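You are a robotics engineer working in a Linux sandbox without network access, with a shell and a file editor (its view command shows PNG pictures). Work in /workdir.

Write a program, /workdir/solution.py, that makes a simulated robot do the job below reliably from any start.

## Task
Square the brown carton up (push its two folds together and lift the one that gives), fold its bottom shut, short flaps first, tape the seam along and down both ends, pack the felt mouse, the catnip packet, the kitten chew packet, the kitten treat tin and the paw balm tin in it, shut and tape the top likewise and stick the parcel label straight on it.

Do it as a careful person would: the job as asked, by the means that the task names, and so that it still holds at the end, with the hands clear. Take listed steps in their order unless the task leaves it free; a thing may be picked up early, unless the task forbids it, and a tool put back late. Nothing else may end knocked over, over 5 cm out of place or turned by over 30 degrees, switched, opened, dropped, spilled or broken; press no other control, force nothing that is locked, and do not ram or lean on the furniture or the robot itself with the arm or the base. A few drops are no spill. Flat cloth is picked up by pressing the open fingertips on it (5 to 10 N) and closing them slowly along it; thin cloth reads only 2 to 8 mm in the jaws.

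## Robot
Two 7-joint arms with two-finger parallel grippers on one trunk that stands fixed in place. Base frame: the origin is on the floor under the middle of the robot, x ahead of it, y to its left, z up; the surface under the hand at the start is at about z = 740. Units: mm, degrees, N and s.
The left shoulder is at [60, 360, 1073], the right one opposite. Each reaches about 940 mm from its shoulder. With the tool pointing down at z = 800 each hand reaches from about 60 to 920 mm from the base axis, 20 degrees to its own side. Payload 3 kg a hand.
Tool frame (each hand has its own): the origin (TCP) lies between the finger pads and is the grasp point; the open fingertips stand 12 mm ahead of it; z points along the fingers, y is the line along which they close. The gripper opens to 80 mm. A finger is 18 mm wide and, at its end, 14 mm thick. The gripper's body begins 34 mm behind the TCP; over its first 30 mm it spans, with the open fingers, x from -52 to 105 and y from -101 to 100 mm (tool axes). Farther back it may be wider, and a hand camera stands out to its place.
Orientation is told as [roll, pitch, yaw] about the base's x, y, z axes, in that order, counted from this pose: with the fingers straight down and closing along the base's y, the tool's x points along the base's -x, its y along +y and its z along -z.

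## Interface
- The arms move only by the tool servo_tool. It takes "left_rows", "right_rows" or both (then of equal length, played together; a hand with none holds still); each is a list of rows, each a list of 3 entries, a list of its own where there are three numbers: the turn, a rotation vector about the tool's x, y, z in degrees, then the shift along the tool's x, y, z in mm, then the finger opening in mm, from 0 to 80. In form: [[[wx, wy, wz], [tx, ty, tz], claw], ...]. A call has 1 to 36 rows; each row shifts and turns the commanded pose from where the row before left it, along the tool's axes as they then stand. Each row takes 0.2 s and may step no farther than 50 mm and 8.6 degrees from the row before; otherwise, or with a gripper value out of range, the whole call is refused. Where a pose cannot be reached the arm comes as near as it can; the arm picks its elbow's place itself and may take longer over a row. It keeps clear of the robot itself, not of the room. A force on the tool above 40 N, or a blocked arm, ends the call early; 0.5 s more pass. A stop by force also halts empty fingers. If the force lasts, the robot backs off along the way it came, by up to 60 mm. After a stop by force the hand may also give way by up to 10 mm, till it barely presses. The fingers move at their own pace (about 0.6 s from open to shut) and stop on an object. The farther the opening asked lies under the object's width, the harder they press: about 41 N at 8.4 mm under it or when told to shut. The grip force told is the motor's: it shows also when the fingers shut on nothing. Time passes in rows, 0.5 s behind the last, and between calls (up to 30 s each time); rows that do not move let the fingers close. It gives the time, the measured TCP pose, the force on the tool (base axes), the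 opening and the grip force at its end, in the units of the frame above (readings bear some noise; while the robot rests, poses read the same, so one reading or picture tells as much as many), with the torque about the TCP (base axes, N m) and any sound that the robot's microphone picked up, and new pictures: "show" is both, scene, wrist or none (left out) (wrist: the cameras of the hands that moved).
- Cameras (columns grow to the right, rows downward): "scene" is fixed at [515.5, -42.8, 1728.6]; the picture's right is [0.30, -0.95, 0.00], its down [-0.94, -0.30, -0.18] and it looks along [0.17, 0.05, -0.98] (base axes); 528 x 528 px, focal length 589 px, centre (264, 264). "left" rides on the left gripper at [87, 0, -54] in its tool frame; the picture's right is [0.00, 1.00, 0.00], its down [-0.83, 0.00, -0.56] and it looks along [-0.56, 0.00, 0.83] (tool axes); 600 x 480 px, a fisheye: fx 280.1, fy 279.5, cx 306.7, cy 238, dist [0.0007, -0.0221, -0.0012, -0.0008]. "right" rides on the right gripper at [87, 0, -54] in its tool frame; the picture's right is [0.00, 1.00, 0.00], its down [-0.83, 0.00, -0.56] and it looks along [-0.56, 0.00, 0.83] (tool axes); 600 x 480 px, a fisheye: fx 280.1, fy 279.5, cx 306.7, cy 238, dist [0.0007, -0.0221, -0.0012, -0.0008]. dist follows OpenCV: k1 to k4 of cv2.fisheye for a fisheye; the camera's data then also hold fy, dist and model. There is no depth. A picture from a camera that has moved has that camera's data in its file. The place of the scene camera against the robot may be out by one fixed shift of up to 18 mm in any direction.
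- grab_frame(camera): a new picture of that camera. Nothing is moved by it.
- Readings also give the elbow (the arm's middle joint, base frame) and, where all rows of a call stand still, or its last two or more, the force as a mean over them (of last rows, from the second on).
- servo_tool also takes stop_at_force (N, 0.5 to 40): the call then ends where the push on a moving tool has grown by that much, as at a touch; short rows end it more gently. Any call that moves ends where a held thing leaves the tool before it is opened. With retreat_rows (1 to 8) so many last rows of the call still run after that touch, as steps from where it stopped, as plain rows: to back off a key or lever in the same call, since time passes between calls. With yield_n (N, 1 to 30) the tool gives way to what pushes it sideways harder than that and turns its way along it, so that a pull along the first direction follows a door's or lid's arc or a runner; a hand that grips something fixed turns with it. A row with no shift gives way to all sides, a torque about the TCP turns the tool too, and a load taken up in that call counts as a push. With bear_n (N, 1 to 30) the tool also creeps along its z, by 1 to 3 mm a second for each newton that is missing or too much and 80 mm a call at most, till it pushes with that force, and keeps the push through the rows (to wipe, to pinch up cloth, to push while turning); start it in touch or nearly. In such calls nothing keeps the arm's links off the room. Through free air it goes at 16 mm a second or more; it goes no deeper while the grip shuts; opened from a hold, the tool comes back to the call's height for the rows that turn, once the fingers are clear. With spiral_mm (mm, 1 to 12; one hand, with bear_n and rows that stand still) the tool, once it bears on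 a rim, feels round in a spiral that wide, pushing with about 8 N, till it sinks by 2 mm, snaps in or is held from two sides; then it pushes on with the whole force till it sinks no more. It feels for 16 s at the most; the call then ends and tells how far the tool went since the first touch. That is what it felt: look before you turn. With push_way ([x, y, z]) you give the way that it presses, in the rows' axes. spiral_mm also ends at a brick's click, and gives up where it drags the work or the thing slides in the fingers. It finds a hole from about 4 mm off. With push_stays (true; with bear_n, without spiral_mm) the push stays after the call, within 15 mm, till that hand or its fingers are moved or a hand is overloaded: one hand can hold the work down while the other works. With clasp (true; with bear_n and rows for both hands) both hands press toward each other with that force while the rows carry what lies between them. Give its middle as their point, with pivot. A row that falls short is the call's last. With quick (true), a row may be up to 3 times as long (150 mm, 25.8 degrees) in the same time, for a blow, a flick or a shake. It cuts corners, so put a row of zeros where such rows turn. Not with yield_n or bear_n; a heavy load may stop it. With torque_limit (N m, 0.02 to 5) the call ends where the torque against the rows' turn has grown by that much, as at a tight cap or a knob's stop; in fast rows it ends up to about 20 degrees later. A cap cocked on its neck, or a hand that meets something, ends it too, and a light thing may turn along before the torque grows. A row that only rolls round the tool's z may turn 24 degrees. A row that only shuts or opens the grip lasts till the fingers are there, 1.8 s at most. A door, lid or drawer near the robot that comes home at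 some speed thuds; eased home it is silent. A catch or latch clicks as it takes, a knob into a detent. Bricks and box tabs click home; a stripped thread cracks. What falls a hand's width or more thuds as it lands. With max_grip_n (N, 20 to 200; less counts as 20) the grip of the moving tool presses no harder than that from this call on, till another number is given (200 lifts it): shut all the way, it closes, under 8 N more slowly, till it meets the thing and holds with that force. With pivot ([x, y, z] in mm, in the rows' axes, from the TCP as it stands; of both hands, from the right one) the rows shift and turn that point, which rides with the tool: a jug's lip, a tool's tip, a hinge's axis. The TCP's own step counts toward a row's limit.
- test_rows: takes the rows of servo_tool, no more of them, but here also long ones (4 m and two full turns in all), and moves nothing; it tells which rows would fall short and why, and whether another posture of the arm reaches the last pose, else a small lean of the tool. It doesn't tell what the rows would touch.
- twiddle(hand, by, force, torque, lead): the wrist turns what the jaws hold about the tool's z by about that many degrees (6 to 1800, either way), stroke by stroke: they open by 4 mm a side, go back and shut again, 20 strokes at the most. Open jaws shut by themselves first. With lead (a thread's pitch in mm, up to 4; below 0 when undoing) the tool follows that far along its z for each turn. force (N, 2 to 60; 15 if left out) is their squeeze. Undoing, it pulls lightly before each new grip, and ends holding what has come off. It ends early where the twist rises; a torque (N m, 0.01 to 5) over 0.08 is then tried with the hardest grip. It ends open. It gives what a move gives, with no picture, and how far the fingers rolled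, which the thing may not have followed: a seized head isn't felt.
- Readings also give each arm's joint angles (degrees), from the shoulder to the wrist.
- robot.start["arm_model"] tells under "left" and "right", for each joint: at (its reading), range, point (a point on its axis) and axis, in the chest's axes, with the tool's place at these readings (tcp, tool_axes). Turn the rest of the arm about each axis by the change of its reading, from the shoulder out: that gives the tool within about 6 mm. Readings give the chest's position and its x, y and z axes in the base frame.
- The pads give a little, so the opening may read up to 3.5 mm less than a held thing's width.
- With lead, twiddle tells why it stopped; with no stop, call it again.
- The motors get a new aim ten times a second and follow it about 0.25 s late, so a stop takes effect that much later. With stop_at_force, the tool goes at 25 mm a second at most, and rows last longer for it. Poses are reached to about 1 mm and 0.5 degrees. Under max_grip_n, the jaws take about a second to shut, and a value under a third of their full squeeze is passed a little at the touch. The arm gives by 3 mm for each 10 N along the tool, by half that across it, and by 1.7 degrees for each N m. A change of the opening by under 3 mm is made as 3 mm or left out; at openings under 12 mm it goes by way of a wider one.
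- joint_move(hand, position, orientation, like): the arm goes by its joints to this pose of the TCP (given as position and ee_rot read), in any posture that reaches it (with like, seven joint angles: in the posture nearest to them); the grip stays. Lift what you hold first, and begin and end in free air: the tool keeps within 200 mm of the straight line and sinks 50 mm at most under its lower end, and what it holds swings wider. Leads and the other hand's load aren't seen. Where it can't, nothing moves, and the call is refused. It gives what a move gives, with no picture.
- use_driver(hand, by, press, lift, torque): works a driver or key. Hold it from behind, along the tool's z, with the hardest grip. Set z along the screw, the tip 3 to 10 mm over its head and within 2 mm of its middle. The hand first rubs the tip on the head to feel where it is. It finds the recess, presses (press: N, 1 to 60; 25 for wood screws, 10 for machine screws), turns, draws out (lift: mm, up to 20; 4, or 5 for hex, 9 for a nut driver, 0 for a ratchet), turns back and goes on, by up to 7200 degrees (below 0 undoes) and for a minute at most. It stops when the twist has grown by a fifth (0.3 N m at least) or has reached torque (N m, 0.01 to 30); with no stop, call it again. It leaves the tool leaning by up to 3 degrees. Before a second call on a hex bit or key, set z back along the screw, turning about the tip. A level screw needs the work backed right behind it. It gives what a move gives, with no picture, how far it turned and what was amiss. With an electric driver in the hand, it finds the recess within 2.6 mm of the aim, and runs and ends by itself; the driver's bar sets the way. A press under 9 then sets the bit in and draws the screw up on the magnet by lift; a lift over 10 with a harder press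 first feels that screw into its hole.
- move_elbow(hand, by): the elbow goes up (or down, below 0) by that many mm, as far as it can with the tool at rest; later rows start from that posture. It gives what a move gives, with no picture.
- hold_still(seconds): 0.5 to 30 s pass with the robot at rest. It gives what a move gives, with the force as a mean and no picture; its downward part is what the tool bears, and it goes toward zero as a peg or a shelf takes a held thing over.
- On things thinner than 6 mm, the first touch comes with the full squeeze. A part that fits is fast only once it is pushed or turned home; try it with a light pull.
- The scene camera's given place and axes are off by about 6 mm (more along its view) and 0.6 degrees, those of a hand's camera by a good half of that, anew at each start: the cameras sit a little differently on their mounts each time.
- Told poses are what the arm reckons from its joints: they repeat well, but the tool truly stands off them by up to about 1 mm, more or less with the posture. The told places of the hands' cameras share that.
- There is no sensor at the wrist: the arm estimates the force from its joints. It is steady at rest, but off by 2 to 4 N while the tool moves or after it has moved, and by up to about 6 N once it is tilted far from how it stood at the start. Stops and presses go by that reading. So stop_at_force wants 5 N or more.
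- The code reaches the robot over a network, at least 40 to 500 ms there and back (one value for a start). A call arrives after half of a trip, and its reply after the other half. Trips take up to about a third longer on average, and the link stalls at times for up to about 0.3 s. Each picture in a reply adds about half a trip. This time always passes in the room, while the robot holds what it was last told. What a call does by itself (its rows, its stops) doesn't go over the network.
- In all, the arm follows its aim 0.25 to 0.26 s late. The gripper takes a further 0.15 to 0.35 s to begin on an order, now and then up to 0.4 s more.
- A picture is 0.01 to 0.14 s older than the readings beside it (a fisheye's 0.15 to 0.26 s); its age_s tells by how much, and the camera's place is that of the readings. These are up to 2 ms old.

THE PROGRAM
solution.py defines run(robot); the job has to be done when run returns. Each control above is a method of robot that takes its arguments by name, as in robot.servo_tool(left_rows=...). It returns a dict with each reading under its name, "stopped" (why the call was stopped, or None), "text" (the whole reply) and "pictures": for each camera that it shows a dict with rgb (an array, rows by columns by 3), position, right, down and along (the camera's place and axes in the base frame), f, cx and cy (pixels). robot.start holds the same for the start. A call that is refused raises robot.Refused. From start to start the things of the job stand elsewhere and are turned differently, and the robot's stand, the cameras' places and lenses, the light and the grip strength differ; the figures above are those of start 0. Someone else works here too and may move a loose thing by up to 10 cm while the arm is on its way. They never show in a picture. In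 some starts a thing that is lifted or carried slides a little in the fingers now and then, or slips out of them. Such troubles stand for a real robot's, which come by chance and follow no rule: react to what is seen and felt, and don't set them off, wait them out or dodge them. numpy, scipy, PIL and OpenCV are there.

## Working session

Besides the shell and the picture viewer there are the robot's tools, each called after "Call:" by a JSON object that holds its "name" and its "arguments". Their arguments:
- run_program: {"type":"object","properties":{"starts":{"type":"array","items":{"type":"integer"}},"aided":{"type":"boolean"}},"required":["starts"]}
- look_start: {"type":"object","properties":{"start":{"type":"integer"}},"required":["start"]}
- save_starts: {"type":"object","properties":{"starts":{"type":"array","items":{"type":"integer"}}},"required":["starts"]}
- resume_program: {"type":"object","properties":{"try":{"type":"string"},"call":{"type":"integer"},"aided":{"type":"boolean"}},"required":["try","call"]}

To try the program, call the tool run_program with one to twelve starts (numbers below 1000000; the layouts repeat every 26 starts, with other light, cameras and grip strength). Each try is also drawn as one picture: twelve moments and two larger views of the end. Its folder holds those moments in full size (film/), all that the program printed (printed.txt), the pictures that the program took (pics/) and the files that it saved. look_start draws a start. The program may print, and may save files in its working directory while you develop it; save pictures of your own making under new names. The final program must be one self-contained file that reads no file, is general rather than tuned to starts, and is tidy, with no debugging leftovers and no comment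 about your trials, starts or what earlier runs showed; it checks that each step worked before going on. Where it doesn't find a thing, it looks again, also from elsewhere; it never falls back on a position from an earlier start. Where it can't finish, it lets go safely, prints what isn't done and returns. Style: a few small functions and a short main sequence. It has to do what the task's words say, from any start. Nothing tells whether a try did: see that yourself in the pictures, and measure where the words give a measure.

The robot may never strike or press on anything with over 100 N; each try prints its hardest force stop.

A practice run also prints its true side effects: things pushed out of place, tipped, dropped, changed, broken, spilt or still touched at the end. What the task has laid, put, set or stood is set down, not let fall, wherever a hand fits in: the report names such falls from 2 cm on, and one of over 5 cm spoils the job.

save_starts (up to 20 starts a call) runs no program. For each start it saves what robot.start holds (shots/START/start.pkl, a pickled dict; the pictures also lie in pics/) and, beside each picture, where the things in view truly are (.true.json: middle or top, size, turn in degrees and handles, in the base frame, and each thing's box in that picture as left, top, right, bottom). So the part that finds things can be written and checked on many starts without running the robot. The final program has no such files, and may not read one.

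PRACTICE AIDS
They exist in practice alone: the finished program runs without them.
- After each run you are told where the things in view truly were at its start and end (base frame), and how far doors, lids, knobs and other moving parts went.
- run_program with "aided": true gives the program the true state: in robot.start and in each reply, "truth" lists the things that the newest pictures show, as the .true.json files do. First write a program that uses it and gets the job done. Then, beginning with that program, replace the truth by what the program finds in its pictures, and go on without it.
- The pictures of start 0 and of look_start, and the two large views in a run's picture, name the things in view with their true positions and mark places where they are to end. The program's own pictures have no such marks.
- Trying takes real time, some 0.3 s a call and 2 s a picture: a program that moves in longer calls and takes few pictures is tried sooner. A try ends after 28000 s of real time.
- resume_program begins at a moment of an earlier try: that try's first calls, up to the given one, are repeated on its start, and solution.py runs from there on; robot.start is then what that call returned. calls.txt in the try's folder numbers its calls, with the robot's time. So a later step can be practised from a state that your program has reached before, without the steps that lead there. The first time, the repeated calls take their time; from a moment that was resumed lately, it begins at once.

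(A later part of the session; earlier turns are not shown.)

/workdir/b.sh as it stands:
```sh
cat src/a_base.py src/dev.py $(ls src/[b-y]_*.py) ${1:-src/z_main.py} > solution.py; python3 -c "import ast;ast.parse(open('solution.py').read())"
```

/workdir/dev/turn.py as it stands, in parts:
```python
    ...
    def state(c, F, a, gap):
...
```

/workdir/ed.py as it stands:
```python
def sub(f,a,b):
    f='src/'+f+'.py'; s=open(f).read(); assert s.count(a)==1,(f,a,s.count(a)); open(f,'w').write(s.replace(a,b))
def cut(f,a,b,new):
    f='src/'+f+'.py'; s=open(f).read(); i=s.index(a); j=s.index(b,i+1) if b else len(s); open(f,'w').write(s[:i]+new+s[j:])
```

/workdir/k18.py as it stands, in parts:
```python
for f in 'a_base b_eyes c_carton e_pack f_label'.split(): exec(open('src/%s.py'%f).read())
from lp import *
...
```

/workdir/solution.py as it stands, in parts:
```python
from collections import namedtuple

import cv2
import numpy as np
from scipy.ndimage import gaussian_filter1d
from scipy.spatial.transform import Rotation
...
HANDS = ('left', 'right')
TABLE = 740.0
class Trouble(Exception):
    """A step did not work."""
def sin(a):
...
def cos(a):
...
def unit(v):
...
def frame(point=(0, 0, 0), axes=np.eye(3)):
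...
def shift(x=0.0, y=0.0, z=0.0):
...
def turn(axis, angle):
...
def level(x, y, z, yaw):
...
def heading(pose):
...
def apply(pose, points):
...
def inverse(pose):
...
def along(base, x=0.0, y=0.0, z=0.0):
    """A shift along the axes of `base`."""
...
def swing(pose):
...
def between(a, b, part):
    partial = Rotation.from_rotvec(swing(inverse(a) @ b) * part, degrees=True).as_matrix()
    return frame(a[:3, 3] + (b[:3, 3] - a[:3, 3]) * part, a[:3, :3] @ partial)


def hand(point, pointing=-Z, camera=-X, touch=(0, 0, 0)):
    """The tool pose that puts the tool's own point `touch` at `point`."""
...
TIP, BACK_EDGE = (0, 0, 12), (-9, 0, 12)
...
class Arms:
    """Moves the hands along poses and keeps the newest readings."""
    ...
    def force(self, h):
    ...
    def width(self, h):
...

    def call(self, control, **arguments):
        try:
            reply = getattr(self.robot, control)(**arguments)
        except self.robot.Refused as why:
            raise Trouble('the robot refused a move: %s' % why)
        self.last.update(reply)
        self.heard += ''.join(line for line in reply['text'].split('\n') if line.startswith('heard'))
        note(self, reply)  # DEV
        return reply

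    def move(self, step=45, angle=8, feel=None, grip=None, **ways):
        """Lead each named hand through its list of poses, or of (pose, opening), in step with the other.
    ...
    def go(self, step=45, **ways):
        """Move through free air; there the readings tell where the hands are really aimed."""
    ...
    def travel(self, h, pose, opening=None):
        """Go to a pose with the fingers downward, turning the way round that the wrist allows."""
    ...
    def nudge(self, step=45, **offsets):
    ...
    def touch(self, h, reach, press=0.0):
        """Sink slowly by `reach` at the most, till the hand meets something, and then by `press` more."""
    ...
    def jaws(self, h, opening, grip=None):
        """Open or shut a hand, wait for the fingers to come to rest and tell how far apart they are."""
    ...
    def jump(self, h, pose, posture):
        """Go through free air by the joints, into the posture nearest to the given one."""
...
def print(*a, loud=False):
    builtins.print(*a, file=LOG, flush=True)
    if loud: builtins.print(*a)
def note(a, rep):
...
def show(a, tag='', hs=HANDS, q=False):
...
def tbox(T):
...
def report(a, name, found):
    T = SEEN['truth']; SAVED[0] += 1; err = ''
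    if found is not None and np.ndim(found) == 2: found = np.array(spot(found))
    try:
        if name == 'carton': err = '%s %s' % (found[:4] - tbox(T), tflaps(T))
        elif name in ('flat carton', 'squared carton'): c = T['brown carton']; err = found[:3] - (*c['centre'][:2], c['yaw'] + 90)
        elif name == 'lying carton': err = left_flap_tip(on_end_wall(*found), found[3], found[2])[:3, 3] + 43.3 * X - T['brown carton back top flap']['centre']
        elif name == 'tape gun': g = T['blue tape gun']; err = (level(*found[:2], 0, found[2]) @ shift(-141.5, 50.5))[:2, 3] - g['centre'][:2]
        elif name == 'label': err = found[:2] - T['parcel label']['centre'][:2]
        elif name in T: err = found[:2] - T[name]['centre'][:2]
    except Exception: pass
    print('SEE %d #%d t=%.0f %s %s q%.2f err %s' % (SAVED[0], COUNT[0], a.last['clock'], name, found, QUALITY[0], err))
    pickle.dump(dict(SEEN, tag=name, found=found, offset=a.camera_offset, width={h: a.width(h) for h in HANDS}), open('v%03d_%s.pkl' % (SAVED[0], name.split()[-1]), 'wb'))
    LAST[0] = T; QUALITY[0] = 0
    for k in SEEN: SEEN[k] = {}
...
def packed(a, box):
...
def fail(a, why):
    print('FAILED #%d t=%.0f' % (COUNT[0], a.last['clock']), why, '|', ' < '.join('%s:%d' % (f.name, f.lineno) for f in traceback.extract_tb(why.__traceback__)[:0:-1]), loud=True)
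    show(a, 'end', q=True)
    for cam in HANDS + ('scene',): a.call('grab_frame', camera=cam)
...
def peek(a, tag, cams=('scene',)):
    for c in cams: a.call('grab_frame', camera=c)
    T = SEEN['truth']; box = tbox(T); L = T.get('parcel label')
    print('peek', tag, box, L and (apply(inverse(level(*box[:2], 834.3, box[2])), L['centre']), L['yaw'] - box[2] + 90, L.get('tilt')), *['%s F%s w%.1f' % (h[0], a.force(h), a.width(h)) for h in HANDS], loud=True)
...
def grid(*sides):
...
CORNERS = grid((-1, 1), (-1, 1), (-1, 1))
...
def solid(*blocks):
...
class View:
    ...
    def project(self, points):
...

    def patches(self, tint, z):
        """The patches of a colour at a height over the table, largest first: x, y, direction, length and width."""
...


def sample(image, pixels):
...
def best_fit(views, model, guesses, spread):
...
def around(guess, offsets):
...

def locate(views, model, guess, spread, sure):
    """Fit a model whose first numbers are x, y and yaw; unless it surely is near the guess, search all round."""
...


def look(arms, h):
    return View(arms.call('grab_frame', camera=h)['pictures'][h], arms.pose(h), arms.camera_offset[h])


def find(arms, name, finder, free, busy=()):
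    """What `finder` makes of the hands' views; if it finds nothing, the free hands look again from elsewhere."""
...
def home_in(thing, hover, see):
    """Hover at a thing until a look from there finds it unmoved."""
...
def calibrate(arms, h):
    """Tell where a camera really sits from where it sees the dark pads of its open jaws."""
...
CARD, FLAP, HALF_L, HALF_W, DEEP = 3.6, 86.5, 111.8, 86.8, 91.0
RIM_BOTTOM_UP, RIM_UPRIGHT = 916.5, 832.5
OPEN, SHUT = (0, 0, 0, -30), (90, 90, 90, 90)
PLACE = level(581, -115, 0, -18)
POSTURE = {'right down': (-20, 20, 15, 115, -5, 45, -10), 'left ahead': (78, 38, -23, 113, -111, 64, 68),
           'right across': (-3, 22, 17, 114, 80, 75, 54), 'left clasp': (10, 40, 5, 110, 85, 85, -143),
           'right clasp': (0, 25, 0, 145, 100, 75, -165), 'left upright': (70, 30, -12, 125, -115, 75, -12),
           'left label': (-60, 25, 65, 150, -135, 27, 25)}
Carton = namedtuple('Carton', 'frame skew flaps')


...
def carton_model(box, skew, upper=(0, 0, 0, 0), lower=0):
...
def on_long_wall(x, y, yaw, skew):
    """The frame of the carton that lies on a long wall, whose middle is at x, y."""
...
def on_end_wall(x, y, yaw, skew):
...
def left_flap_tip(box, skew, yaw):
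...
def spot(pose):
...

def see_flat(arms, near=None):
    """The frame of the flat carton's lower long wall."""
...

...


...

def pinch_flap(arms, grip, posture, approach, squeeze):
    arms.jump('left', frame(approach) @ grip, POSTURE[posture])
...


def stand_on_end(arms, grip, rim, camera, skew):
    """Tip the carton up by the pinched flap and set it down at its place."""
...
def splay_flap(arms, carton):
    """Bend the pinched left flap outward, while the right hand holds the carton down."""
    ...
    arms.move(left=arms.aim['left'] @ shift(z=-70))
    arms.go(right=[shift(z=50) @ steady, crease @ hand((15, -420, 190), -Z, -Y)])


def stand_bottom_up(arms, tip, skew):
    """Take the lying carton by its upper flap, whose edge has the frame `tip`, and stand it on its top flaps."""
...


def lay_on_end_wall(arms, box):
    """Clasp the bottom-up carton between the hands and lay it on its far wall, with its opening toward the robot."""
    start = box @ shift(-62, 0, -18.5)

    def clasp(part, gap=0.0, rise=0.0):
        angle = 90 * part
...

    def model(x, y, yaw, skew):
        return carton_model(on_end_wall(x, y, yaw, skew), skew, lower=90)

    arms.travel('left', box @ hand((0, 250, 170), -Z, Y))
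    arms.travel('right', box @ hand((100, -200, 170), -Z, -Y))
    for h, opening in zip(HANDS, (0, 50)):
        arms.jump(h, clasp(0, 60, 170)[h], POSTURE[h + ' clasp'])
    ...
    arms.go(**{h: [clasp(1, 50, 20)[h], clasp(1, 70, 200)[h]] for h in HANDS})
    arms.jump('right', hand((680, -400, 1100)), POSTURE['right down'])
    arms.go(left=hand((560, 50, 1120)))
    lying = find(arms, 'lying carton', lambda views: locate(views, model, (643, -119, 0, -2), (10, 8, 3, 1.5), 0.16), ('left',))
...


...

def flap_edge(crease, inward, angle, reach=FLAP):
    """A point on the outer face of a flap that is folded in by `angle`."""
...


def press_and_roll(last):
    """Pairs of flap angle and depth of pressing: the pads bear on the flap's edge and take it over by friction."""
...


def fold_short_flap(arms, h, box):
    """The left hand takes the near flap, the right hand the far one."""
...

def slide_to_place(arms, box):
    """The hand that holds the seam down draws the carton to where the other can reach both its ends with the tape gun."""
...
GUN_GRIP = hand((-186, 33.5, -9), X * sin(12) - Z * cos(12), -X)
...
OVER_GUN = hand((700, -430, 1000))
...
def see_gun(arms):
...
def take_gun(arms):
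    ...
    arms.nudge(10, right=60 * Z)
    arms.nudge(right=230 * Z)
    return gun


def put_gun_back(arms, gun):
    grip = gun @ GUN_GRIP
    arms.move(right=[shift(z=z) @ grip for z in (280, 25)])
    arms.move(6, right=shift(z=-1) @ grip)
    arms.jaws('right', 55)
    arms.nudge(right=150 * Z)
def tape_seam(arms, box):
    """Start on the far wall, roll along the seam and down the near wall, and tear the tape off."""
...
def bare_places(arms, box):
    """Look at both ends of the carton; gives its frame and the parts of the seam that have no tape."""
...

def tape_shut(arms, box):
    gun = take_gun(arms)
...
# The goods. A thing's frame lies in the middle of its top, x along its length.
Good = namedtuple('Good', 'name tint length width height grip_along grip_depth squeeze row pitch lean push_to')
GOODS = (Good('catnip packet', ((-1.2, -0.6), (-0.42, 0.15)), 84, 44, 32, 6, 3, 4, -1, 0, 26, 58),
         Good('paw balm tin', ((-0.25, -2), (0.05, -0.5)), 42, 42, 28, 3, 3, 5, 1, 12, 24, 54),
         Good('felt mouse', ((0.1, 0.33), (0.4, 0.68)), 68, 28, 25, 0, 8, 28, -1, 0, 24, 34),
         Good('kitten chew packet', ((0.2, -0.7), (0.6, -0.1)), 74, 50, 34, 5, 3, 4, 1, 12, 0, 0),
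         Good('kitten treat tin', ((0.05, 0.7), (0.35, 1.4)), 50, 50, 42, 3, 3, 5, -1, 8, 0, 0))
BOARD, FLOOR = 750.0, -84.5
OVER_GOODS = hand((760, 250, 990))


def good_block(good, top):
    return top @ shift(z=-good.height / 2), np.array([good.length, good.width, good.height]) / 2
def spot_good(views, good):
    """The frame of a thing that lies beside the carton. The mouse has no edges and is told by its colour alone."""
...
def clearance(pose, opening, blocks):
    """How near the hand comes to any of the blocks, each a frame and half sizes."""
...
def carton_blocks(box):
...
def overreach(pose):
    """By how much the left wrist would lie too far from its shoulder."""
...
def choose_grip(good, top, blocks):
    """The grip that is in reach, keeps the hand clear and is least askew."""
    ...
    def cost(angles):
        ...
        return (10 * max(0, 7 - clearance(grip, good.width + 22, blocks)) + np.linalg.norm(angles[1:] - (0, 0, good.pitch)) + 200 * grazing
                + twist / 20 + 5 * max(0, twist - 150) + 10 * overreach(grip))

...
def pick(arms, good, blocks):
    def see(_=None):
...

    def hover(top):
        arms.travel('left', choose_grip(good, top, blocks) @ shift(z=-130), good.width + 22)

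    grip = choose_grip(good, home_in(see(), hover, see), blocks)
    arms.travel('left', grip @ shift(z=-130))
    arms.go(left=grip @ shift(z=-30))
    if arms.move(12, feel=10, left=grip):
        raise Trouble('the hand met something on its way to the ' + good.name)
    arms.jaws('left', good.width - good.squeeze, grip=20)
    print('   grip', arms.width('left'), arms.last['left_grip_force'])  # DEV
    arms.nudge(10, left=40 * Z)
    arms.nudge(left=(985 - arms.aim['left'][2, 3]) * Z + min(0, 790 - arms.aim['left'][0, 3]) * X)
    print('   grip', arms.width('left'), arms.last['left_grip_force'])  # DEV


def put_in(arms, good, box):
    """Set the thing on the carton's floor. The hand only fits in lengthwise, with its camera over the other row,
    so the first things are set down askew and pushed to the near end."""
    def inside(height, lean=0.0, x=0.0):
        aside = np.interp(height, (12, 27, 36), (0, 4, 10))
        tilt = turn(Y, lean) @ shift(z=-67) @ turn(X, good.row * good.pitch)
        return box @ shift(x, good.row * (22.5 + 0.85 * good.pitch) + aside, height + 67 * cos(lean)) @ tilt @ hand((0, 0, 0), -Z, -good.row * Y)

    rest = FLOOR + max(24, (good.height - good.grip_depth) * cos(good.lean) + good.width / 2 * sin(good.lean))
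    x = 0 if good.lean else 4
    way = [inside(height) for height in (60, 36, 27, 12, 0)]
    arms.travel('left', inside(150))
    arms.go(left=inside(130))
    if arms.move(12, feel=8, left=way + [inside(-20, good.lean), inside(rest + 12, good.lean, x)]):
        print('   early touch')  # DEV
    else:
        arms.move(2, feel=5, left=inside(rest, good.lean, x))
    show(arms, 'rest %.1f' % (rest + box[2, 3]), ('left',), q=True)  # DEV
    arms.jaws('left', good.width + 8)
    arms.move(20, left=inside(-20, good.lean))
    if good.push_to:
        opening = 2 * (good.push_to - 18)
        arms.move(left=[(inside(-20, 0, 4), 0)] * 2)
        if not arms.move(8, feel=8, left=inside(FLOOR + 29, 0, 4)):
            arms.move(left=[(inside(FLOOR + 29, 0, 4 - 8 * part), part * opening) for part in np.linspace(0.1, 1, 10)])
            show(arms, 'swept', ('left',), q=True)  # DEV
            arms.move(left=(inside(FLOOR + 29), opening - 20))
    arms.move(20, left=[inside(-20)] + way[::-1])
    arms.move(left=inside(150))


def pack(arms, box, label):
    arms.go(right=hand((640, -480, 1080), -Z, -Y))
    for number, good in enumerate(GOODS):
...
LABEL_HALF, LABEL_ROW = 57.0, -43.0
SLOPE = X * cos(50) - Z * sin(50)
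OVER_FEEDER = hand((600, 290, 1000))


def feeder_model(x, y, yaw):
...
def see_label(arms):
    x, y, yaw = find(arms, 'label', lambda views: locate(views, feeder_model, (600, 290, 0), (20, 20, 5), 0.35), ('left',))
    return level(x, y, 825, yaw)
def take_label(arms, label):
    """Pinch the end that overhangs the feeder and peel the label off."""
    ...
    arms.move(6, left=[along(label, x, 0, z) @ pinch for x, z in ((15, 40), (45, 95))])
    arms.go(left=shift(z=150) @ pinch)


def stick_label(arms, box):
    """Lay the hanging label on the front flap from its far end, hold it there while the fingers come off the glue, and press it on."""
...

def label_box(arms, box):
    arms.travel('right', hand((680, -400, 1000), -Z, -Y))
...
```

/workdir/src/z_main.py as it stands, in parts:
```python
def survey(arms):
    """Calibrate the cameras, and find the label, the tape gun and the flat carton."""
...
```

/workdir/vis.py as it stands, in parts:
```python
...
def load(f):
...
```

```bash
cd /workdir && cat > e1.py <<'EOF'
from ed import *
sub('a_base',"from collections import namedtuple\n","from collections import namedtuple\nfrom contextlib import suppress\nfrom functools import partial\nfrom types import SimpleNamespace\n")
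sub('a_base',"""    partial = Rotation.from_rotvec(swing(inverse(a) @ b) * part, degrees=True).as_matrix()
    return frame(a[:3, 3] + (b[:3, 3] - a[:3, 3]) * part, a[:3, :3] @ partial)""","""    turned = Rotation.from_rotvec(swing(inverse(a) @ b) * part, degrees=True).as_matrix()
    return frame(a[:3, 3] + (b[:3, 3] - a[:3, 3]) * part, a[:3, :3] @ turned)""")
sub('a_base',"""    def call(self, control""","""    def holds(self, h):
        return self.width(h) > self.claw[h] + 1.5

    def call(self, control""")
cut('b_eyes',"def locate(","def look(",'''def locate(views, model, guesses, spread, sure):
    """Fit a model whose first numbers are x, y and yaw; unless it surely is near a guess, search all round."""
    def search(offsets, spread):
        return best_fit(views, model, np.vstack([around(guess, offsets) for guess in guesses]), spread)

    found = search(np.vstack([CORNERS[[0, 3, 5, 6]], [0, 0, 0]]) * spread[:3], spread)
    if found[1] < sure:
        steps = range(-90, 91, 45)
        wide = search(grid(steps, steps, (-16, 0, 16)), (20, 20, 7, *spread[3:]))
        print('   wide search', found, wide)  # DEV
        found = max(found, wide, key=lambda found: found[1])
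    QUALITY[0] = found[1]  # DEV
    return found[0] if found[1] > 0.7 * sure else None


''')
sub('b_eyes',"""    def patches(self""","""    def pale(self, points):
        \"\"\"Whether the points look much paler than the picture as a whole.\"\"\"
        return np.median(sample(self.tone, self.project(points))[:, 2]) > np.median(self.tone[100:400, 150:450, 2]) + 0.4

    def patches(self""")

sub('c_carton',"POSTURE = {'right down': (-20, 20, 15, 115, -5, 45, -10),","POSTURE = {'down': (0, 10, 0, 110, 0, 60, 0),")
sub('c_carton',"POSTURE['right down']","POSTURE['down']")
sub('c_carton',"OPEN, SHUT = (0, 0, 0, -30), (90, 90, 90, 90)\n","OPEN, SHUT = (0, 0, 0, -30), (90, 90, 90, 90)\nPART_SHUT = ((55, 0, 0, -30), (55, 55, 0, -30), (87, 84, 42, -30), (88, 88, 52, 50))\n")
sub('c_carton',"Carton = namedtuple('Carton', 'frame skew flaps')","Carton = namedtuple('Carton', 'frame skew flaps')\nTube = namedtuple('Tube', 'wall rise')")
cut('c_carton',"def see_flat(","def pinch_flap(",'''def see_tube(arms, near=None):
    """The lying carton: the frame of its lower long wall and the angle by which its short walls have risen."""
    def finder(views):
        found = (None, 0)
        if near:
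            guesses = around((*spot(near.wall), 90 - near.rise), CORNERS * (6, 6, 2))
            found = best_fit(views, tube_model, guesses, (8, 8, 3, min(7, near.rise / 4)))
        for rise in (2, 10, 22, 38, 55, 72):
            if found[1] < 0.14:
                guesses = grid(range(560, 840, 50), range(-200, 130, 50), (-20, -2, 16, 34), (90 - rise,))
                found = max(found, best_fit(views, tube_model, guesses, (22, 22, 7, min(7, rise / 4))), key=lambda found: found[1])
                print('   tube search', rise, found)  # DEV
        QUALITY[0] = found[1]  # DEV
        return found[0] if found[1] > 0.12 else None

    x, y, yaw, skew = find(arms, 'lying carton', finder, HANDS)
    return Tube(level(x, y, TABLE, yaw), 90 - skew)


def see_box(arms, box, flaps, free, busy=(), skew=None):
    """The standing carton, which is thought to be near `box`, with its flaps as in `flaps` or in one of its rows."""
    upright = box[2, 3] < RIM_BOTTOM_UP - 1

    def model(x, y, yaw, skew, *flaps):
        return carton_model(level(x, y, box[2, 3], yaw), skew, flaps, 90 * upright)

    guesses = [(*spot(box), (-2 if upright else 2) if skew is None else skew, *row) for row in np.atleast_2d(flaps)]
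    spread = (8, 8, 3, 1.5 if skew is None else 4) + (2 if flaps is SHUT else 7,) * 4
    found = find(arms, 'carton', lambda views: locate(views, model, guesses, spread, 0.13), free, busy)
    return Carton(level(*found[:2], box[2, 3], found[2]), found[3], found[4:])


def lack_of_room(tube, work):
    """How far the lying carton must go to the left, for the fingers to fit in beside the tape gun's and the goods' boards."""
    left = -152 - apply(inverse(work.label) @ tube.wall, grid((-39, 39), (110,), (0,)))[:, 1].max()
    right = apply(inverse(work.gun) @ tube.wall, grid((-39, 39), (-110 - 170 * cos(tube.rise),), (0,)))[:, 1].min() - 131
    aside = np.sign(left - right) * min(abs(left - right) / 2, 32 - min(left, right))
    print('   room %.0f %.0f %.0f' % (left, right, aside))  # DEV
    return 0 if min(left, right) > 25 or abs(aside) < 4 else aside


def draw_aside(arms, tube, aside):
    rise = max(0, tube.rise - 2)
    press = tube.wall @ hand((0, 110 - 170 * cos(rise), 2 * CARD + 170 * sin(rise)), -Z, Y, TIP)
    arms.go(right=hand((680, -330, 1020), -Z, -Y))
    arms.go(left=[(shift(z=z) @ press, 50) for z in (130, 20)])
    arms.touch('left', 45, 3)
    arms.nudge(3, left=(aside + 4 * np.sign(aside)) * Y)
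    arms.nudge(left=130 * Z)


def fold_fingers(wall, left, right, squeeze, lean_left, lean_right):
    """The hands at the two folds, which have risen by the angles `left` and `right` about the crease between them."""
    crease, poses = wall @ shift(0, -110, CARD), {}
    for h, side, length, rise, lean, tip in (('left', 1, 220, left, lean_left, 10.6), ('right', -1, 170, right, lean_right, 9.6)):
        fold = length * (side * Y * cos(rise) + Z * sin(rise)) - side * squeeze * Y
        poses[h] = crease @ hand(fold, -Z * cos(lean) - side * Y * sin(lean), side * Y, (-9 - CARD * sin(max(left, right)), 0, tip))
    return poses


def first_touch(tube, squeeze):
    """The numbers for the fingers on the carton as it lies. The left ones lean out, so that they push at the crease itself."""
    return 0, max(0, tube.rise - 2), squeeze, max(4, tube.rise - 44), min(0, tube.rise - 17)


def reach_folds(arms, tube, work):
    """Hover over the carton's folds, once there is room at both."""
    for _ in range(6):
        aside = lack_of_room(tube, work)
        if aside:
            draw_aside(arms, tube, aside)
        expected = Tube(shift(y=aside) @ tube.wall, tube.rise)
        arms.go(**{h: (shift(z=130) @ pose, 50) for h, pose in fold_fingers(expected.wall, *first_touch(tube, -8)).items()})
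        tube = see_tube(arms, expected)
        if np.linalg.norm((tube.wall - expected.wall)[:3, 3]) < 12 and not lack_of_room(tube, work):
            return tube
    raise Trouble("the fingers find no room at the carton's folds")


def seat_fingers(arms, h, tube):
    """Feel a hand down into the gap beside its fold."""
    for gap in (4, 1.5, 7, -1):
        pose = fold_fingers(tube.wall, *first_touch(tube, -gap))[h]
        arms.go(15, **{h: shift(z=15) @ pose})
        arms.move(1.5, feel=6, **{h: pose})
        show(arms, 'seat %.1f' % gap, (h,))  # DEV
        if (arms.pose(h) - pose)[2, 3] < 2:
            return
    raise Trouble("the fingers do not get down beside the carton's fold")


def bend_creases(arms, tube, goal):
    """Push the two folds together, lift the one that gives and bend the creases past square, as they spring back."""
    arms.go(25, **{h: shift(z=50) @ pose for h, pose in fold_fingers(tube.wall, *first_touch(tube, -4)).items()})
    for h in HANDS:
        seat_fingers(arms, h, tube)
    # Each key holds its rows, how far the carton has been drawn to its goal, and the numbers for the fingers.
    keys = ((0, 0, 0, 0, -2, 4, -15), (7, 0, 0, 0, 11, 4, -15), (10, 0, 0, 4, 12, 4, -10), (6, 0, 0, 10, 10, 4, -3), (7, 0, 0, 20, 8, 4, 0),
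            (8, 0.4, 2, 35, 7, 4, 0), (10, 1, 2, 50, 4, 5, 0), (10, 1, 25, 60, 2, 15, 5), (12, 1, 58, 62, 1, 18, 15), (8, 1, 66, 72, 1, 28, 24),
            (3, 1, 66, 72, 1, 28, 24), (8, 1, 58, 62, 0, 18, 15), (8, 1, 32, 74, 0, 30, 15), (8, 1, 12, 86, 0, 36, 15))
    states = np.vstack([np.linspace(a[1:], b[1:], b[0] + 1)[1:] for a, b in zip(keys, keys[1:])])
    poses = [fold_fingers(between(tube.wall, goal, state[0]), *np.maximum(state[1:], first_touch(tube, -2))) for state in states]
    arms.move(**{h: [pose[h] for pose in poses] for h in HANDS})
    arms.nudge(2, left=12 * Y + 4 * Z, right=2 * Z - 3 * Y)
    arms.nudge(left=20 * Y + 120 * Z)
    arms.nudge(4, right=5 * Z - 40 * Y)
    arms.nudge(right=120 * Z - 100 * Y)


def square_up(arms, work):
    arms.go(left=hand((680, 130, 1020), -Z, Y), right=hand((680, -200, 1020), -Z, -Y))
    work.tube = see_tube(arms)
    if work.tube.rise < 60:
        goal = level(660, min(-105, work.label[1, 3] - 395), TABLE, 0)
        bend_creases(arms, reach_folds(arms, work.tube, work), goal)
        arms.go(left=(hand((600, 40, 1060)), 80), right=(hand((640, -340, 1060)), 80))
        work.tube = see_tube(arms, Tube(goal, 73))
    if work.tube.rise < 60:
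        raise Trouble('the carton does not stay square')


''')
cut('c_carton',"def stand_bottom_up(","def lay_on_end_wall(",'''def stand_bottom_up(arms, work):
    """Take the lying carton by its upper flap and stand it on its top flaps."""
    arms.go(left=(hand((600, 40, 1060)), 80), right=(hand((640, -340, 1060)), 80))
    wall, rise = see_tube(arms, work.tube)
    grip = left_flap_tip(on_long_wall(*spot(wall), 90 - rise), 90 - rise, heading(wall)) @ hand((25, 0, 0), X, Y)
    pinch_flap(arms, grip, 'left ahead', (-50, 60, 110), 40)
    carton = stand_on_end(arms, grip, RIM_BOTTOM_UP, -X, 91 - rise)
    work.carton = splay_flap(arms, carton)


''')
sub('c_carton',"""crease @ hand((15, -420, 190), -Z, -Y)])
""","""crease @ hand((15, -420, 190), -Z, -Y)])
    return carton._replace(flaps=OPEN)
""")
sub('c_carton','''def lay_on_end_wall(arms, box):
    """Clasp the bottom-up carton between the hands and lay it on its far wall, with its opening toward the robot."""
    start = box @ shift(-62, 0, -18.5)

''','''def lay_on_end_wall(arms, work):
    """Clasp the bottom-up carton between the hands and lay it on its far wall, with its opening toward the robot."""
''')
sub('c_carton','''    def model(x, y, yaw, skew):
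        return carton_model(on_end_wall(x, y, yaw, skew), skew, lower=90)

    arms.travel('left', box @ hand((0, 250, 170), -Z, Y))
    arms.travel('right', box @ hand((100, -200, 170), -Z, -Y))
''','''    arms.travel('left', work.carton.frame @ hand((0, 250, 170), -Z, Y))
    arms.travel('right', work.carton.frame @ hand((100, -200, 170), -Z, -Y))
    start = work.carton.frame @ shift(-62, 0, -18.5)
''')
cut('c_carton',"""    arms.go(left=hand((560, 50, 1120)))""","def flap_edge(",'''

def stand_upright(arms, work):
    """Take the lying carton by its left flap and stand it on its bottom."""
    def model(x, y, yaw, skew):
        return carton_model(on_end_wall(x, y, yaw, skew), skew, lower=90)

    arms.go(left=hand((560, 50, 1120)))
    x, y, yaw, skew = find(arms, 'carton on its end', lambda views: locate(views, model, [(643, -119, 0, -2)], (10, 8, 3, 1.5), 0.16), ('left',))
    grip = left_flap_tip(on_end_wall(x, y, yaw, skew), skew, yaw) @ hand((25, 0, 0), X, Z)
    pinch_flap(arms, grip, 'left upright', (-90, 40, 170), 200)
    work.carton = splay_flap(arms, stand_on_end(arms, grip, RIM_UPRIGHT, X, -2.3))


''')
cut('c_carton',"def fold_short_flap(","def slide_to_place(",'''def fold_short_flap(arms, h, carton):
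    """The left hand takes the near flap, the right hand the far one."""
    end, camera = (-1, Y) if h == 'left' else (1, Y * cos(32) - X * sin(32))

    def fingers(angle, depth):
        point = flap_edge(end * HALF_L * X - 4 * Z, -end * X, angle, FLAP - depth) + 3 * end * X
        return box @ hand(point + Z * 15 * np.tan(np.radians(max(0, angle - 90))), -Z, camera, TIP)

    arms.travel(h, carton.frame @ hand((30 * end, 5 - 5 * end, 160), -Z, camera), 0)
    box, skew, flaps = see_box(arms, carton.frame, carton.flaps, (h,), skew=carton.skew)
    start = flaps[HANDS.index(h)]
    if start < 42:
        keys = press_and_roll(start, 112)
        arms.go(**{h: fingers(keys[0][0], -35)})
        arms.move(**{h: [fingers(*key) for key in keys] + [fingers(112, 0.5)] * 2
                     + [fingers(angle, 0) for angle in (95, 78, 62)] + [shift(z=z) @ fingers(55, 0) for z in (5, 40, 75)]})
        flaps[HANDS.index(h)] = 55
    arms.go(**{h: box @ (hand((-60, 300, 180), -Z, Y) if h == 'left' else hand((45, -200, 200)))})
    return Carton(box, None, flaps)


def fold_right_flap(arms, box, start):
    """The left hand holds both short flaps down till the right long flap has come over them."""
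    def on_edge(angle, depth):
        dip = max(0, angle - 35)
        point = flap_edge(45 * X - HALF_W * Y, Y, angle, FLAP - depth)
        return box @ hand(point, Y * cos(dip) - Z * sin(dip), Z, (-9, 0, 0))

    hold, keys = box @ hand((0, 14, -4.2), -Z, Y, TIP), press_and_roll(start, 35)
    arms.go(left=(shift(z=80) @ hold, 80), right=(on_edge(keys[0][0], -40), 0))
    arms.move(left=[(shift(z=z) @ hold, np.interp(z, (0, 12, 40), (62, 64, 80))) for z in np.linspace(72, 0, 10)])
    arms.move(right=[on_edge(*key) for key in keys])
    arms.move(left=[hold @ shift(out, 0, -up) for up, out in ((10, 0), (25, 3), (45, 8), (70, 15), (100, 25), (130, 40))])
    arms.move(left=box @ hand((-75, 100, 170)), right=[on_edge(48, 0.5)])
    arms.move(right=[on_edge(angle, 0.5) for angle in (56, 64, 72, 80, 80, 80)]
              + [on_edge(angle, -1) for angle in (72, 64, 56, 48, 40)] + [on_edge(30, -12), on_edge(15, -20)])


def shut_long_flaps(arms, carton):
    """The right hand lays its flap down; the left one brings the other over and stays, holding the seam."""
    def on_face(angle):
        return box @ hand(flap_edge(90 * X - HALF_W * Y, Y, angle, 55), Y * sin(35) - Z * cos(35), Z, BACK_EDGE)

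    def astride(angle):
        crease = HALF_W * Y - 82 * X
        point = flap_edge(crease, -Y, angle, 62) if angle > 0 else crease + 62 * Z + (CARD / 2 - FLAP * sin(angle)) * Y
        return box @ hand(point - 25 * Y, -Z, -X, TIP)

    box = carton.frame
    arms.move(right=[along(box, 0, -25, 25) @ on_face(35)] + [on_face(a) for a in (25, 35, 45, 55, 65, 75, 83, 88, 91, 94)])
    box = see_box(arms, box, (90, 90, 89, carton.flaps[3]), ('left',)).frame
    arms.go(left=(shift(z=45) @ astride(-45), 50))
    arms.move(15, left=[astride(angle) for angle in np.linspace(-45, 90, 19)])
    arms.nudge(2, left=-4 * Z)
    show(arms, 'shut')  # DEV
    arms.move(right=[along(box, 0, -out, up) @ on_face(94) for out, up in ((20, 40), (150, 140))])
    arms.go(right=box @ hand((170, -30, 120)))
    box, _, flaps = see_box(arms, box, (SHUT, (90, 90, 55, 88), (90, 90, 88, 50), (90, 90, 55, -30)), ('right',), ('left',))
    if min(flaps[2:]) < 75:
        raise Trouble('the long flaps are not held shut')
    return box


def shut_flaps(arms, carton):
    """Fold in the flaps that are still open, the short ones first."""
    for h in HANDS:
        carton = fold_short_flap(arms, h, carton)
    arms.jump('right', carton.frame @ hand((45, -230, 160), Y, Z), POSTURE['right across'])
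    arms.go(left=(carton.frame @ hand((0, 14, 150), -Z, Y), 80))
    carton = see_box(arms, carton.frame, carton.flaps, ('left',))
    if carton.flaps[2] < 25:
        if min(carton.flaps[:2]) < 42:
            raise Trouble('a short flap does not stay folded')
        fold_right_flap(arms, carton.frame, carton.flaps[2])
        carton = see_box(arms, carton.frame, (87, 84, 38, carton.flaps[3]), ('left',))
    else:
        arms.go(left=carton.frame @ hand((-75, 100, 170)))
    if carton.flaps[2] < 25:
        raise Trouble('a long flap does not stay folded')
    return shut_long_flaps(arms, carton)


''')
cut('c_carton',"def press_and_roll(","def fold_short_flap(",'''def press_and_roll(first, last):
    """Pairs of flap angle and depth of pressing: the pads bear on the flap's edge and take it over by friction."""
    first = first * (abs(first) > 5)
    angles = [a for a in (3, 6, 10, 15, 21, 28, 35, 45, 55, 65, 75, 85, 95, 104, 112) if first < a <= last]
    depths = np.interp([first] + angles, (0, 14, 30, 50), (5, 4.5, 2, 0.5))
    return [(first, depths[0] - short) for short in (25, 13, 7, 4, 2, 0)] + list(zip(angles, depths[1:]))


''')

sub('d_tape',"""    arms.move(6, right=shift(z=-1) @ grip)
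""","""    arms.move(3, feel=7, right=shift(z=-2) @ grip)
""")
sub('d_tape',"""    arms.nudge(right=230 * Z)
    return gun
""","""    arms.nudge(right=230 * Z)
""")
sub('d_tape','''def put_gun_back(arms, gun):
    grip = gun @ GUN_GRIP
''','''def put_gun_back(arms, gun):
    grip = gun @ GUN_GRIP
    arms.move(right=shift(z=280) @ grip)
''')
sub('d_tape',"arms.move(right=[shift(z=z) @ grip for z in (280, 25)])","arms.move(right=shift(z=25) @ grip)")
cut('d_tape',"def tape_shut(",None,'''def shut_and_tape(arms, work):
    carton, work.carton = work.carton, work.carton._replace(flaps=(OPEN, *PART_SHUT, SHUT))
    box = slide_to_place(arms, shut_flaps(arms, carton))
    work.carton = work.carton._replace(frame=box, skew=None)
    take_gun(arms)
    tape_seam(arms, box)
    put_gun_back(arms, work.gun)
    box, bare = bare_places(arms, box)
    work.carton = work.carton._replace(frame=box)
    if bare:
        raise Trouble('there is no tape on ' + ' and '.join(bare))


''')
sub('f_label',"feeder_model, (600, 290, 0),","feeder_model, [(600, 290, 0)],")
sub('f_label',"""OVER_FEEDER = hand((600, 290, 1000))
""","""OVER_FEEDER = hand((600, 290, 1000))
LABEL_FACE = grid(range(-15, 51, 5), range(-30, 31, 10), (0,))
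""")
sub('f_label',"""    arms.go(left=shift(z=150) @ pinch)
""","""    arms.go(left=shift(z=150) @ pinch)
    if look(arms, 'left').pale(apply(label, LABEL_FACE)):
        raise Trouble('the label has not come off its feeder')
""")
cut('f_label',"def label_box(",None,'''def check_label(arms, box):
    def model(x, y, yaw):
        return solid((level(x, y, box[2, 3] + CARD, yaw), (LABEL_HALF, 38, 0.01)))

    label = find(arms, 'label on the carton', lambda views: locate(views, model, [spot(box @ shift(y=LABEL_ROW))], (10, 10, 4), 0.35), ('right',))
    x, y, yaw = spot(inverse(see_box(arms, box, SHUT, ('right',)).frame) @ level(*label[:2], 0, label[2]))
    print('   label at', x, y, yaw)  # DEV
    if abs(yaw) > 6 or np.hypot(x, y - LABEL_ROW) > 25:
        raise Trouble('the label sits askew on the carton')


def label_box(arms, work):
    arms.travel('right', work.carton.frame @ hand((110, 0, 120), -Z, X), 80)
    arms.travel('left', OVER_FEEDER, 80)
    box = see_box(arms, work.carton.frame, SHUT, ('right',), ('left',)).frame
    arms.travel('right', hand((680, -400, 1000), -Z, -Y))
    take_label(arms, see_label(arms))
    stick_label(arms, box)
    peek(arms, 'labelled', ('right',))  # DEV
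    check_label(arms, box)


''')

cut('e_pack',"Good = ","def good_block(",'''Good = namedtuple('Good', 'name tint length width height grip_along grip_depth squeeze row pitch lean push_to')
GOODS = (Good('felt mouse', ((0.1, 0.33), (0.4, 0.68)), 68, 28, 25, 0, 8, 28, -1, 0, 0, 58),
         Good('catnip packet', ((-1.2, -0.6), (-0.42, 0.15)), 84, 44, 32, 8, 3, 4, -1, 0, 26, -58),
         Good('kitten chew packet', ((0.2, -0.7), (0.6, -0.1)), 74, 50, 34, 7, 3, 4, -1, 8, 0, 0),
         Good('kitten treat tin', ((0.05, 0.7), (0.35, 1.4)), 50, 50, 42, 3, 3, 5, 1, 12, 24, -52),
         Good('paw balm tin', ((-0.25, -2), (0.16, -0.45)), 42, 42, 28, 3, 3, 5, 1, 12, 0, 0))
BOARD, FLOOR = 750.0, -84.5
OVER_GOODS = hand((760, 250, 990))


''')
sub('e_pack',"+ 10 * overreach(grip))","+ 10 * max(overreach(grip), overreach(grip @ shift(z=-130))))")
cut('e_pack',"    arms.jaws('left', good.width - good.squeeze, grip=20)",None,'''    arms.jaws('left', good.width - good.squeeze, grip=20)
    print('   grip', arms.width('left'), arms.last['left_grip_force'])  # DEV
    if not arms.holds('left') or arms.width('left') > good.width + 6:
        raise Trouble('the %s is not well in the fingers' % good.name)
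    arms.nudge(10, left=40 * Z)
    arms.nudge(left=(985 - arms.aim['left'][2, 3]) * Z + min(0, 790 - arms.aim['left'][0, 3]) * X)


def inside(box, good, height, lean=0.0, x=0.0):
    """The hand in a thing's row. It only fits into the carton lengthwise and in the middle, with its camera over the other row."""
    aside = np.interp(height, (12, 27, 36), (0, 4, 10))
    tilt = turn(Y, lean) @ shift(z=-67) @ turn(X, good.row * good.pitch)
    return box @ shift(x, good.row * (22.5 + 0.85 * good.pitch) + aside, height + 67 * cos(lean)) @ tilt @ hand((0, 0, 0), -Z, -good.row * Y)


def put_in(arms, good, box):
    """Lower the thing till it stands, and let go. If it touches too soon, it is tried once more after a new look."""
    rest = FLOOR + max(24, (good.height - good.grip_depth) * cos(good.lean) + good.width / 2 * sin(good.lean))
    x = 0 if good.lean else 4
    arms.travel('left', inside(box, good, 150))
    for highest in (rest + 12, -10):
        seen = see_box(arms, box, OPEN, ('left',)).frame
        box = seen if np.linalg.norm((seen - box)[:2, 3]) > 7 or highest == -10 else box
        way = [inside(box, good, height) for height in (130, 60, 36, 27, 12, 0)]
        arms.go(left=way[0])
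        if not arms.move(12, feel=8, left=way[1:] + [inside(box, good, max(-20, rest + 22), good.lean), inside(box, good, rest + 12, good.lean, x)]):
            arms.move(2, feel=5, left=inside(box, good, rest, good.lean, x))
        show(arms, 'rest %.1f' % (rest + box[2, 3]), ('left',), q=True)  # DEV
        if not arms.holds('left'):
            raise Trouble('the %s has slipped' % good.name)
        if (arms.pose('left') - box)[2, 3] < highest:
            arms.jaws('left', good.width + 8)
            arms.move(20, left=inside(box, good, max(-20, rest + 26), good.lean))
            return box
        arms.move(15, left=[pose for pose in way[::-1] if pose[2, 3] > arms.aim['left'][2, 3]] + [inside(box, good, 150)])
    raise Trouble('the %s does not go into the carton' % good.name)


def make_room(arms, good, box):
    """Put the shut fingers down beside the thing, and push it to its end of the carton by opening them."""
    side, opening = np.sign(good.push_to), 2 * (abs(good.push_to) - 18)
    lean = 26 * (side > 0)
    arms.move(left=[(inside(box, good, -15, lean, -4 * side), 0)] * 2)
    if not arms.move(8, feel=8, left=inside(box, good, FLOOR + 29, lean, -4 * side)):
        arms.move(left=[(inside(box, good, FLOOR + 29, lean * (1 - part), side * (8 * part - 4)), part * opening) for part in np.linspace(0.1, 1, 10)])
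        show(arms, 'swept', ('left',), q=True)  # DEV
        arms.move(left=(inside(box, good, FLOOR + 29), opening - 20))


def lies_in(arms, work, good):
    """Look into the carton, from the left hand's place above it, and tell whether the thing is there."""
    work.carton = see_box(arms, work.carton.frame, OPEN, ('left',))._replace(skew=None)
    packed(arms, work.carton.frame)  # DEV
    patches = look(arms, 'left').patches(good.tint, RIM_UPRIGHT + FLOOR + good.height)
    places = [apply(inverse(work.carton.frame), (*patch[:2], 0))[:2] for patch in patches if patch[4] > 15]
    print('   in box', good.name, places, [patch[3:] for patch in patches])  # DEV
    return any((np.abs(place) < (110, 85)).all() for place in places)


def pack(good, arms, work):
    arms.go(right=hand((640, -480, 1080), -Z, -Y))
    if good in work.touched:
        arms.travel('left', inside(work.carton.frame, good, 150), 80)
        if lies_in(arms, work, good):
            return
    work.touched.add(good)
    arms.travel('left', OVER_GOODS, 80)
    views = [look(arms, 'left')]
    others = [(other, spot_good(views, other)) for other in GOODS if other not in work.touched]
    blocks = [good_block(*other) for other in others if other[1] is not None] + list(feeder_model(*spot(work.label))[1])
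    pick(arms, good, blocks + carton_blocks(work.carton.frame))
    box = put_in(arms, good, work.carton.frame)
    if good.push_to:
        make_room(arms, good, box)
    arms.move(20, left=[inside(box, good, height) for height in (-15, 0, 12, 27, 36, 60)])
    arms.move(left=inside(box, good, 150))
    if not lies_in(arms, work, good):
        raise Trouble('the %s is not in the carton' % good.name)


''')
open('src/z_main.py','w').write('''def survey(arms, work):
    """Calibrate the cameras, and find the label and the tape gun."""
    arms.go(**{h: (frame((*arms.aim[h][:2, 3], 1060), arms.aim[h][:3, :3]), 80) for h in HANDS})
    first = {h: calibrate(arms, h) for h in HANDS}
    arms.go(left=OVER_FEEDER, right=OVER_GUN)
    for h in HANDS:
        arms.camera_offset[h] = max(first[h], calibrate(arms, h), key=lambda found: found[1])[0]
    print('  cal', arms.camera_offset)  # DEV
    work.label, work.gun = see_label(arms), see_gun(arms)


def raise_hand(arms, h):
    back = arms.aim[h] @ shift(z=-50 * (not arms.holds(h)))
    arms.go(20, **{h: [back, shift(z=max(0, 1080 - back[2, 3])) @ back]})


def draw_back(arms, work):
    """Take the load off the hands, set down what they hold and bring them up to either side."""
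    arms.aim = {h: arms.pose(h) for h in HANDS}
    with suppress(Trouble):
        arms.nudge(3, **{h: 12 * unit(arms.force(h)) if np.linalg.norm(arms.force(h)) > 5 else 0 * Z for h in HANDS})
    for h in sorted(HANDS, key=lambda h: (arms.holds(h), -arms.aim[h][2, 3])):
        with suppress(Trouble):
            if arms.holds(h) and h == 'right':
                raise_hand(arms, h)
                put_gun_back(arms, work.gun)
            elif arms.holds(h):
                arms.move(5, feel=6, left=shift(z=TABLE + 14 - arms.aim[h][2, 3]) @ arms.aim[h])
            if arms.holds(h) or arms.claw[h] < 1:
                arms.jaws(h, min(80, arms.width(h) + 14))
        with suppress(Trouble):
            raise_hand(arms, h)
        with suppress(Trouble):
            arms.jump(h, hand((600, 380 if h == 'left' else -380, 1100)), POSTURE['down'])


def insist(arms, work, name, step):
    """Do a step; after a mishap the hands draw back and it starts anew from what they then see."""
    for _ in range(4):
        try:
            step(arms, work)
            return True
        except Trouble as why:
            fail(arms, why)  # DEV
            print('While trying to %s: %s.' % (name, why))
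            draw_back(arms, work)
    return False


def run(robot):
    arms, work = Arms(robot), SimpleNamespace(touched=set())
    steps = [('look round', survey),
             ('square the carton up', square_up),
             ('stand it bottom up', stand_bottom_up),
             ('shut and tape its bottom', shut_and_tape),
             ('lay it over', lay_on_end_wall),
             ('stand it upright', stand_upright),
             *[('pack the ' + good.name, partial(pack, good)) for good in GOODS],
             ('shut and tape its top', shut_and_tape),
             ('stick the label on', label_box)]
    while steps and insist(arms, work, *steps[0]):
        steps.pop(0)
    if steps:
        print('Not done: %s.' % ', '.join(name for name, _ in steps))
    else:
        draw_back(arms, work)
        print('The parcel is done.')
''')
sub('dev',"elif name in ('flat carton', 'squared carton'):","elif name == 'lying carton':")
sub('dev',"elif name == 'lying carton': err = left_flap","elif name == 'carton on its end': err = left_flap")
sub('dev',"elif name == 'label': err","elif name.startswith('label'): err")
sub('dev',"    if loud: builtins.print(*a)","    if loud or str(a[0]).startswith(('Not done', 'The parcel')): builtins.print(*a)")
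sub('dev',"why, '|', ' < '.join('%s:%d' % (f.name, f.lineno) for f in traceback.extract_tb(why.__traceback__)[:0:-1])","str(why)[:90], '|', ' < '.join('%s:%d' % (f.name, f.lineno) for f in traceback.extract_tb(why.__traceback__)[:0:-1])")
sub('dev',"    T = SEEN['truth']; box = tbox(T);","    T = SEEN['truth']\n    if 'brown carton' not in T: return report(a, tag, None)\n    box = tbox(T);")
EOF
python3 e1.py && sh b.sh && python3 -m pyflakes solution.py 2>/dev/null | head; cat > k15.py <<'EOF'
import builtins
for f in ('a_base','b_eyes','c_carton','d_tape','e_pack','f_label'): exec(open('src/%s.py'%f).read())
import pickle
L=pickle.load(open('layouts.pkl','rb'))
for s in (0,1,2,5,8,11):
    T=L[s]; label=level(*T['parcel label']['centre'],0)
    tops={g.name:level(*T[g.name]['centre'][:2],BOARD+g.height,T[g.name]['yaw'])@shift(0,0) for g in GOODS}
    tops['felt mouse']=tops['felt mouse']@shift(19)
    for i,g in enumerate(GOODS):
        blocks=[good_block(o,tops[o.name]) for o in GOODS[i+1:]]+list(feeder_model(*spot(label))[1])+carton_blocks(PLACE@shift(z=RIM_UPRIGHT))
        print=lambda *a: builtins.print(a[1],end=' ')
        p=choose_grip(g,tops[g.name],blocks); builtins.print('c%.0f r%.0f,%.0f h%.0f|'%(clearance(p,g.width+22,blocks),overreach(p),overreach(p@shift(z=-130)),heading(p)),end='')
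    builtins.print()
EOF
python3 k15.py
```

```text
[180 -20   0 -10] c10 r0,0 h160|[180   0   0   0] c11 r0,0 h92|[180   0  10  12] c8 r0,0 h89|[225   0   0  12] c33 r0,0 h135|[210   0   0  12] c15 r0,0 h120|
[180 -20   0 -10] c10 r0,0 h160|[180   0   0   0] c11 r0,0 h92|[180   0  10  12] c8 r0,0 h89|[225   0   0  12] c33 r0,0 h135|[210   0   0  12] c15 r0,0 h120|
[180 -20   0 -10] c11 r0,0 h159|[180   0   0   0] c11 r0,0 h91|[180   0  10  12] c8 r0,0 h88|[225   0   0  12] c33 r0,0 h134|[210   0   0  12] c17 r0,0 h119|
[180 -20   0 -10] c10 r0,0 h160|[180  30 -10  12] c3 r0,0 h120|[180  30  15  12] c7 r0,0 h120|[240   0   0  24] c9 r0,0 h150|[210   0   0  12] c15 r0,0 h120|
[180 -20   0 -10] c10 r0,0 h160|[180  30  -5  12] c8 r0,0 h121|[180  30  15  12] c7 r0,0 h120|[255   0   0  12] c30 r0,0 h165|[210   0   0  12] c15 r0,0 h120|
[180 -20   0 -10] c10 r0,0 h160|[180   0   0   0] c11 r0,0 h92|[180   0  10  12] c8 r0,0 h89|[225   0   0  12] c33 r0,0 h135|[210   0   0  12] c15 r0,0 h120|
```

```bash
cd /workdir && cat > e1.py <<'EOF'
from ed import *
sub('e_pack',"+ 10 * max(overreach(grip), overreach(grip @ shift(z=-130))))","+ 10 * overreach(grip))")
sub('e_pack',"""    def hover(top):
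        arms.travel('left', choose_grip(good, top, blocks) @ shift(z=-130), good.width + 22)

    grip = choose_grip(good, home_in(see(), hover, see), blocks)
    arms.travel('left', grip @ shift(z=-130))
""","""    def hover(top):
        grip = choose_grip(good, top, blocks)
        arms.travel('left', shift(-1.3 * overreach(grip @ shift(z=-130))) @ grip @ shift(z=-130), good.width + 22)
        return grip

    grip = hover(home_in(see(), hover, see))
""")
sub('e_pack',"FLOOR + max(24,","FLOOR + max(26,")
cut('e_pack',"    side, opening = np.sign","        show(arms, 'swept'","""    opening, (lean, first, last) = 2 * (abs(good.push_to) - 18), (26, 0, 4) if good.push_to > 0 else (0, 4, -4)
    arms.move(left=[(inside(box, good, -15, lean, first), 0)] * 2)
    if not arms.move(8, feel=8, left=inside(box, good, FLOOR + 29, lean, first)):
        arms.move(left=[(inside(box, good, FLOOR + 29, lean * (1 - part), first + (last - first) * part), part * opening) for part in np.linspace(0.1, 1, 10)])
""")
cut('f_label',"def label_box(",None,'''def label_box(arms, work):
    arms.travel('right', hand((680, -400, 1000), -Z, -Y), 80)
    arms.travel('left', OVER_FEEDER, 80)
    take_label(arms, see_label(arms))
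    arms.travel('right', work.carton.frame @ hand((110, -20, 110), -Z, X))
    box = confirm_box(arms, work.carton.frame, SHUT, ('right',))
    arms.travel('right', hand((680, -400, 1000), -Z, -Y))
    stick_label(arms, box)
    peek(arms, 'labelled', ('right',))  # DEV
    check_label(arms, box)


''')
sub('f_label',"""    x, y, yaw = find(arms, 'label', lambda views: locate(views, feeder_model, [(600, 290, 0)], (20, 20, 5), 0.35), ('left',))
    return level(x, y, 825, yaw)
""","""    def finder(views):
        found = locate(views, feeder_model, [(600, 290, 0)], (20, 20, 5), 0.35)
        label = None if found is None else level(*found[:2], 825, found[2])
        return label if label is not None and views[0].pale(apply(label, LABEL_FACE)) else None

    return find(arms, 'label', finder, ('left',))
""")
sub('c_carton',"def lack_of_room(",'''def confirm_box(arms, box, flaps, free):
    """A look from a poorer place only counts if the carton has clearly moved."""
    seen = see_box(arms, box, flaps, free).frame
    return seen if np.linalg.norm((seen - box)[:2, 3]) > 7 or abs(heading(seen) - heading(box)) > 4 else box


def lack_of_room(''')
sub('c_carton',"start = work.carton.frame @ shift(-62, 0, -18.5)","start = confirm_box(arms, work.carton.frame, SHUT, HANDS) @ shift(-62, 0, -18.5)")
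sub('e_pack',"""        seen = see_box(arms, box, OPEN, ('left',)).frame
        box = seen if np.linalg.norm((seen - box)[:2, 3]) > 7 or highest == -10 else box
""","""        box = confirm_box(arms, box, OPEN, ('left',))
""")
sub('e_pack',"""[inside(box, good, 150)])
""","""[inside(box, good, 150)])
        box = see_box(arms, box, OPEN, ('left',)).frame
""")
EOF
python3 e1.py && sh b.sh && python3 k15.py | sed -n 4,5p; python3 -c "
import ast,builtins
src=open('solution.py').read(); t=ast.parse(src)
defs={n.id for n in ast.walk(t) if isinstance(n,ast.Name) and isinstance(n.ctx,ast.Store)}|{n.name for n in ast.walk(t) if isinstance(n,(ast.FunctionDef,ast.ClassDef))}|{a.arg for n in ast.walk(t) if isinstance(n,ast.arguments) for a in n.args+n.kwonlyargs+[x for x in (n.vararg,n.kwarg) if x]}|{(a.asname or a.name) for n in ast.walk(t) if isinstance(n,(ast.Import,ast.ImportFrom)) for a in n.names}
print({n.id for n in ast.walk(t) if isinstance(n,ast.Name)}-defs-set(dir(builtins)))"
```

```text
[180 -20   0 -10] c10 r0,0 h160|[180  30 -10  12] c3 r0,0 h120|[180   0  10  12] c7 r0,14 h89|[240   0   0  24] c9 r0,0 h150|[210   0   0  12] c15 r0,0 h120|
[180 -20   0 -10] c10 r0,0 h160|[180  30  -5  12] c8 r0,0 h121|[180   0  10  12] c8 r0,13 h89|[255   0   0  12] c30 r0,0 h165|[210   0   0  12] c15 r0,0 h120|
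set()
```

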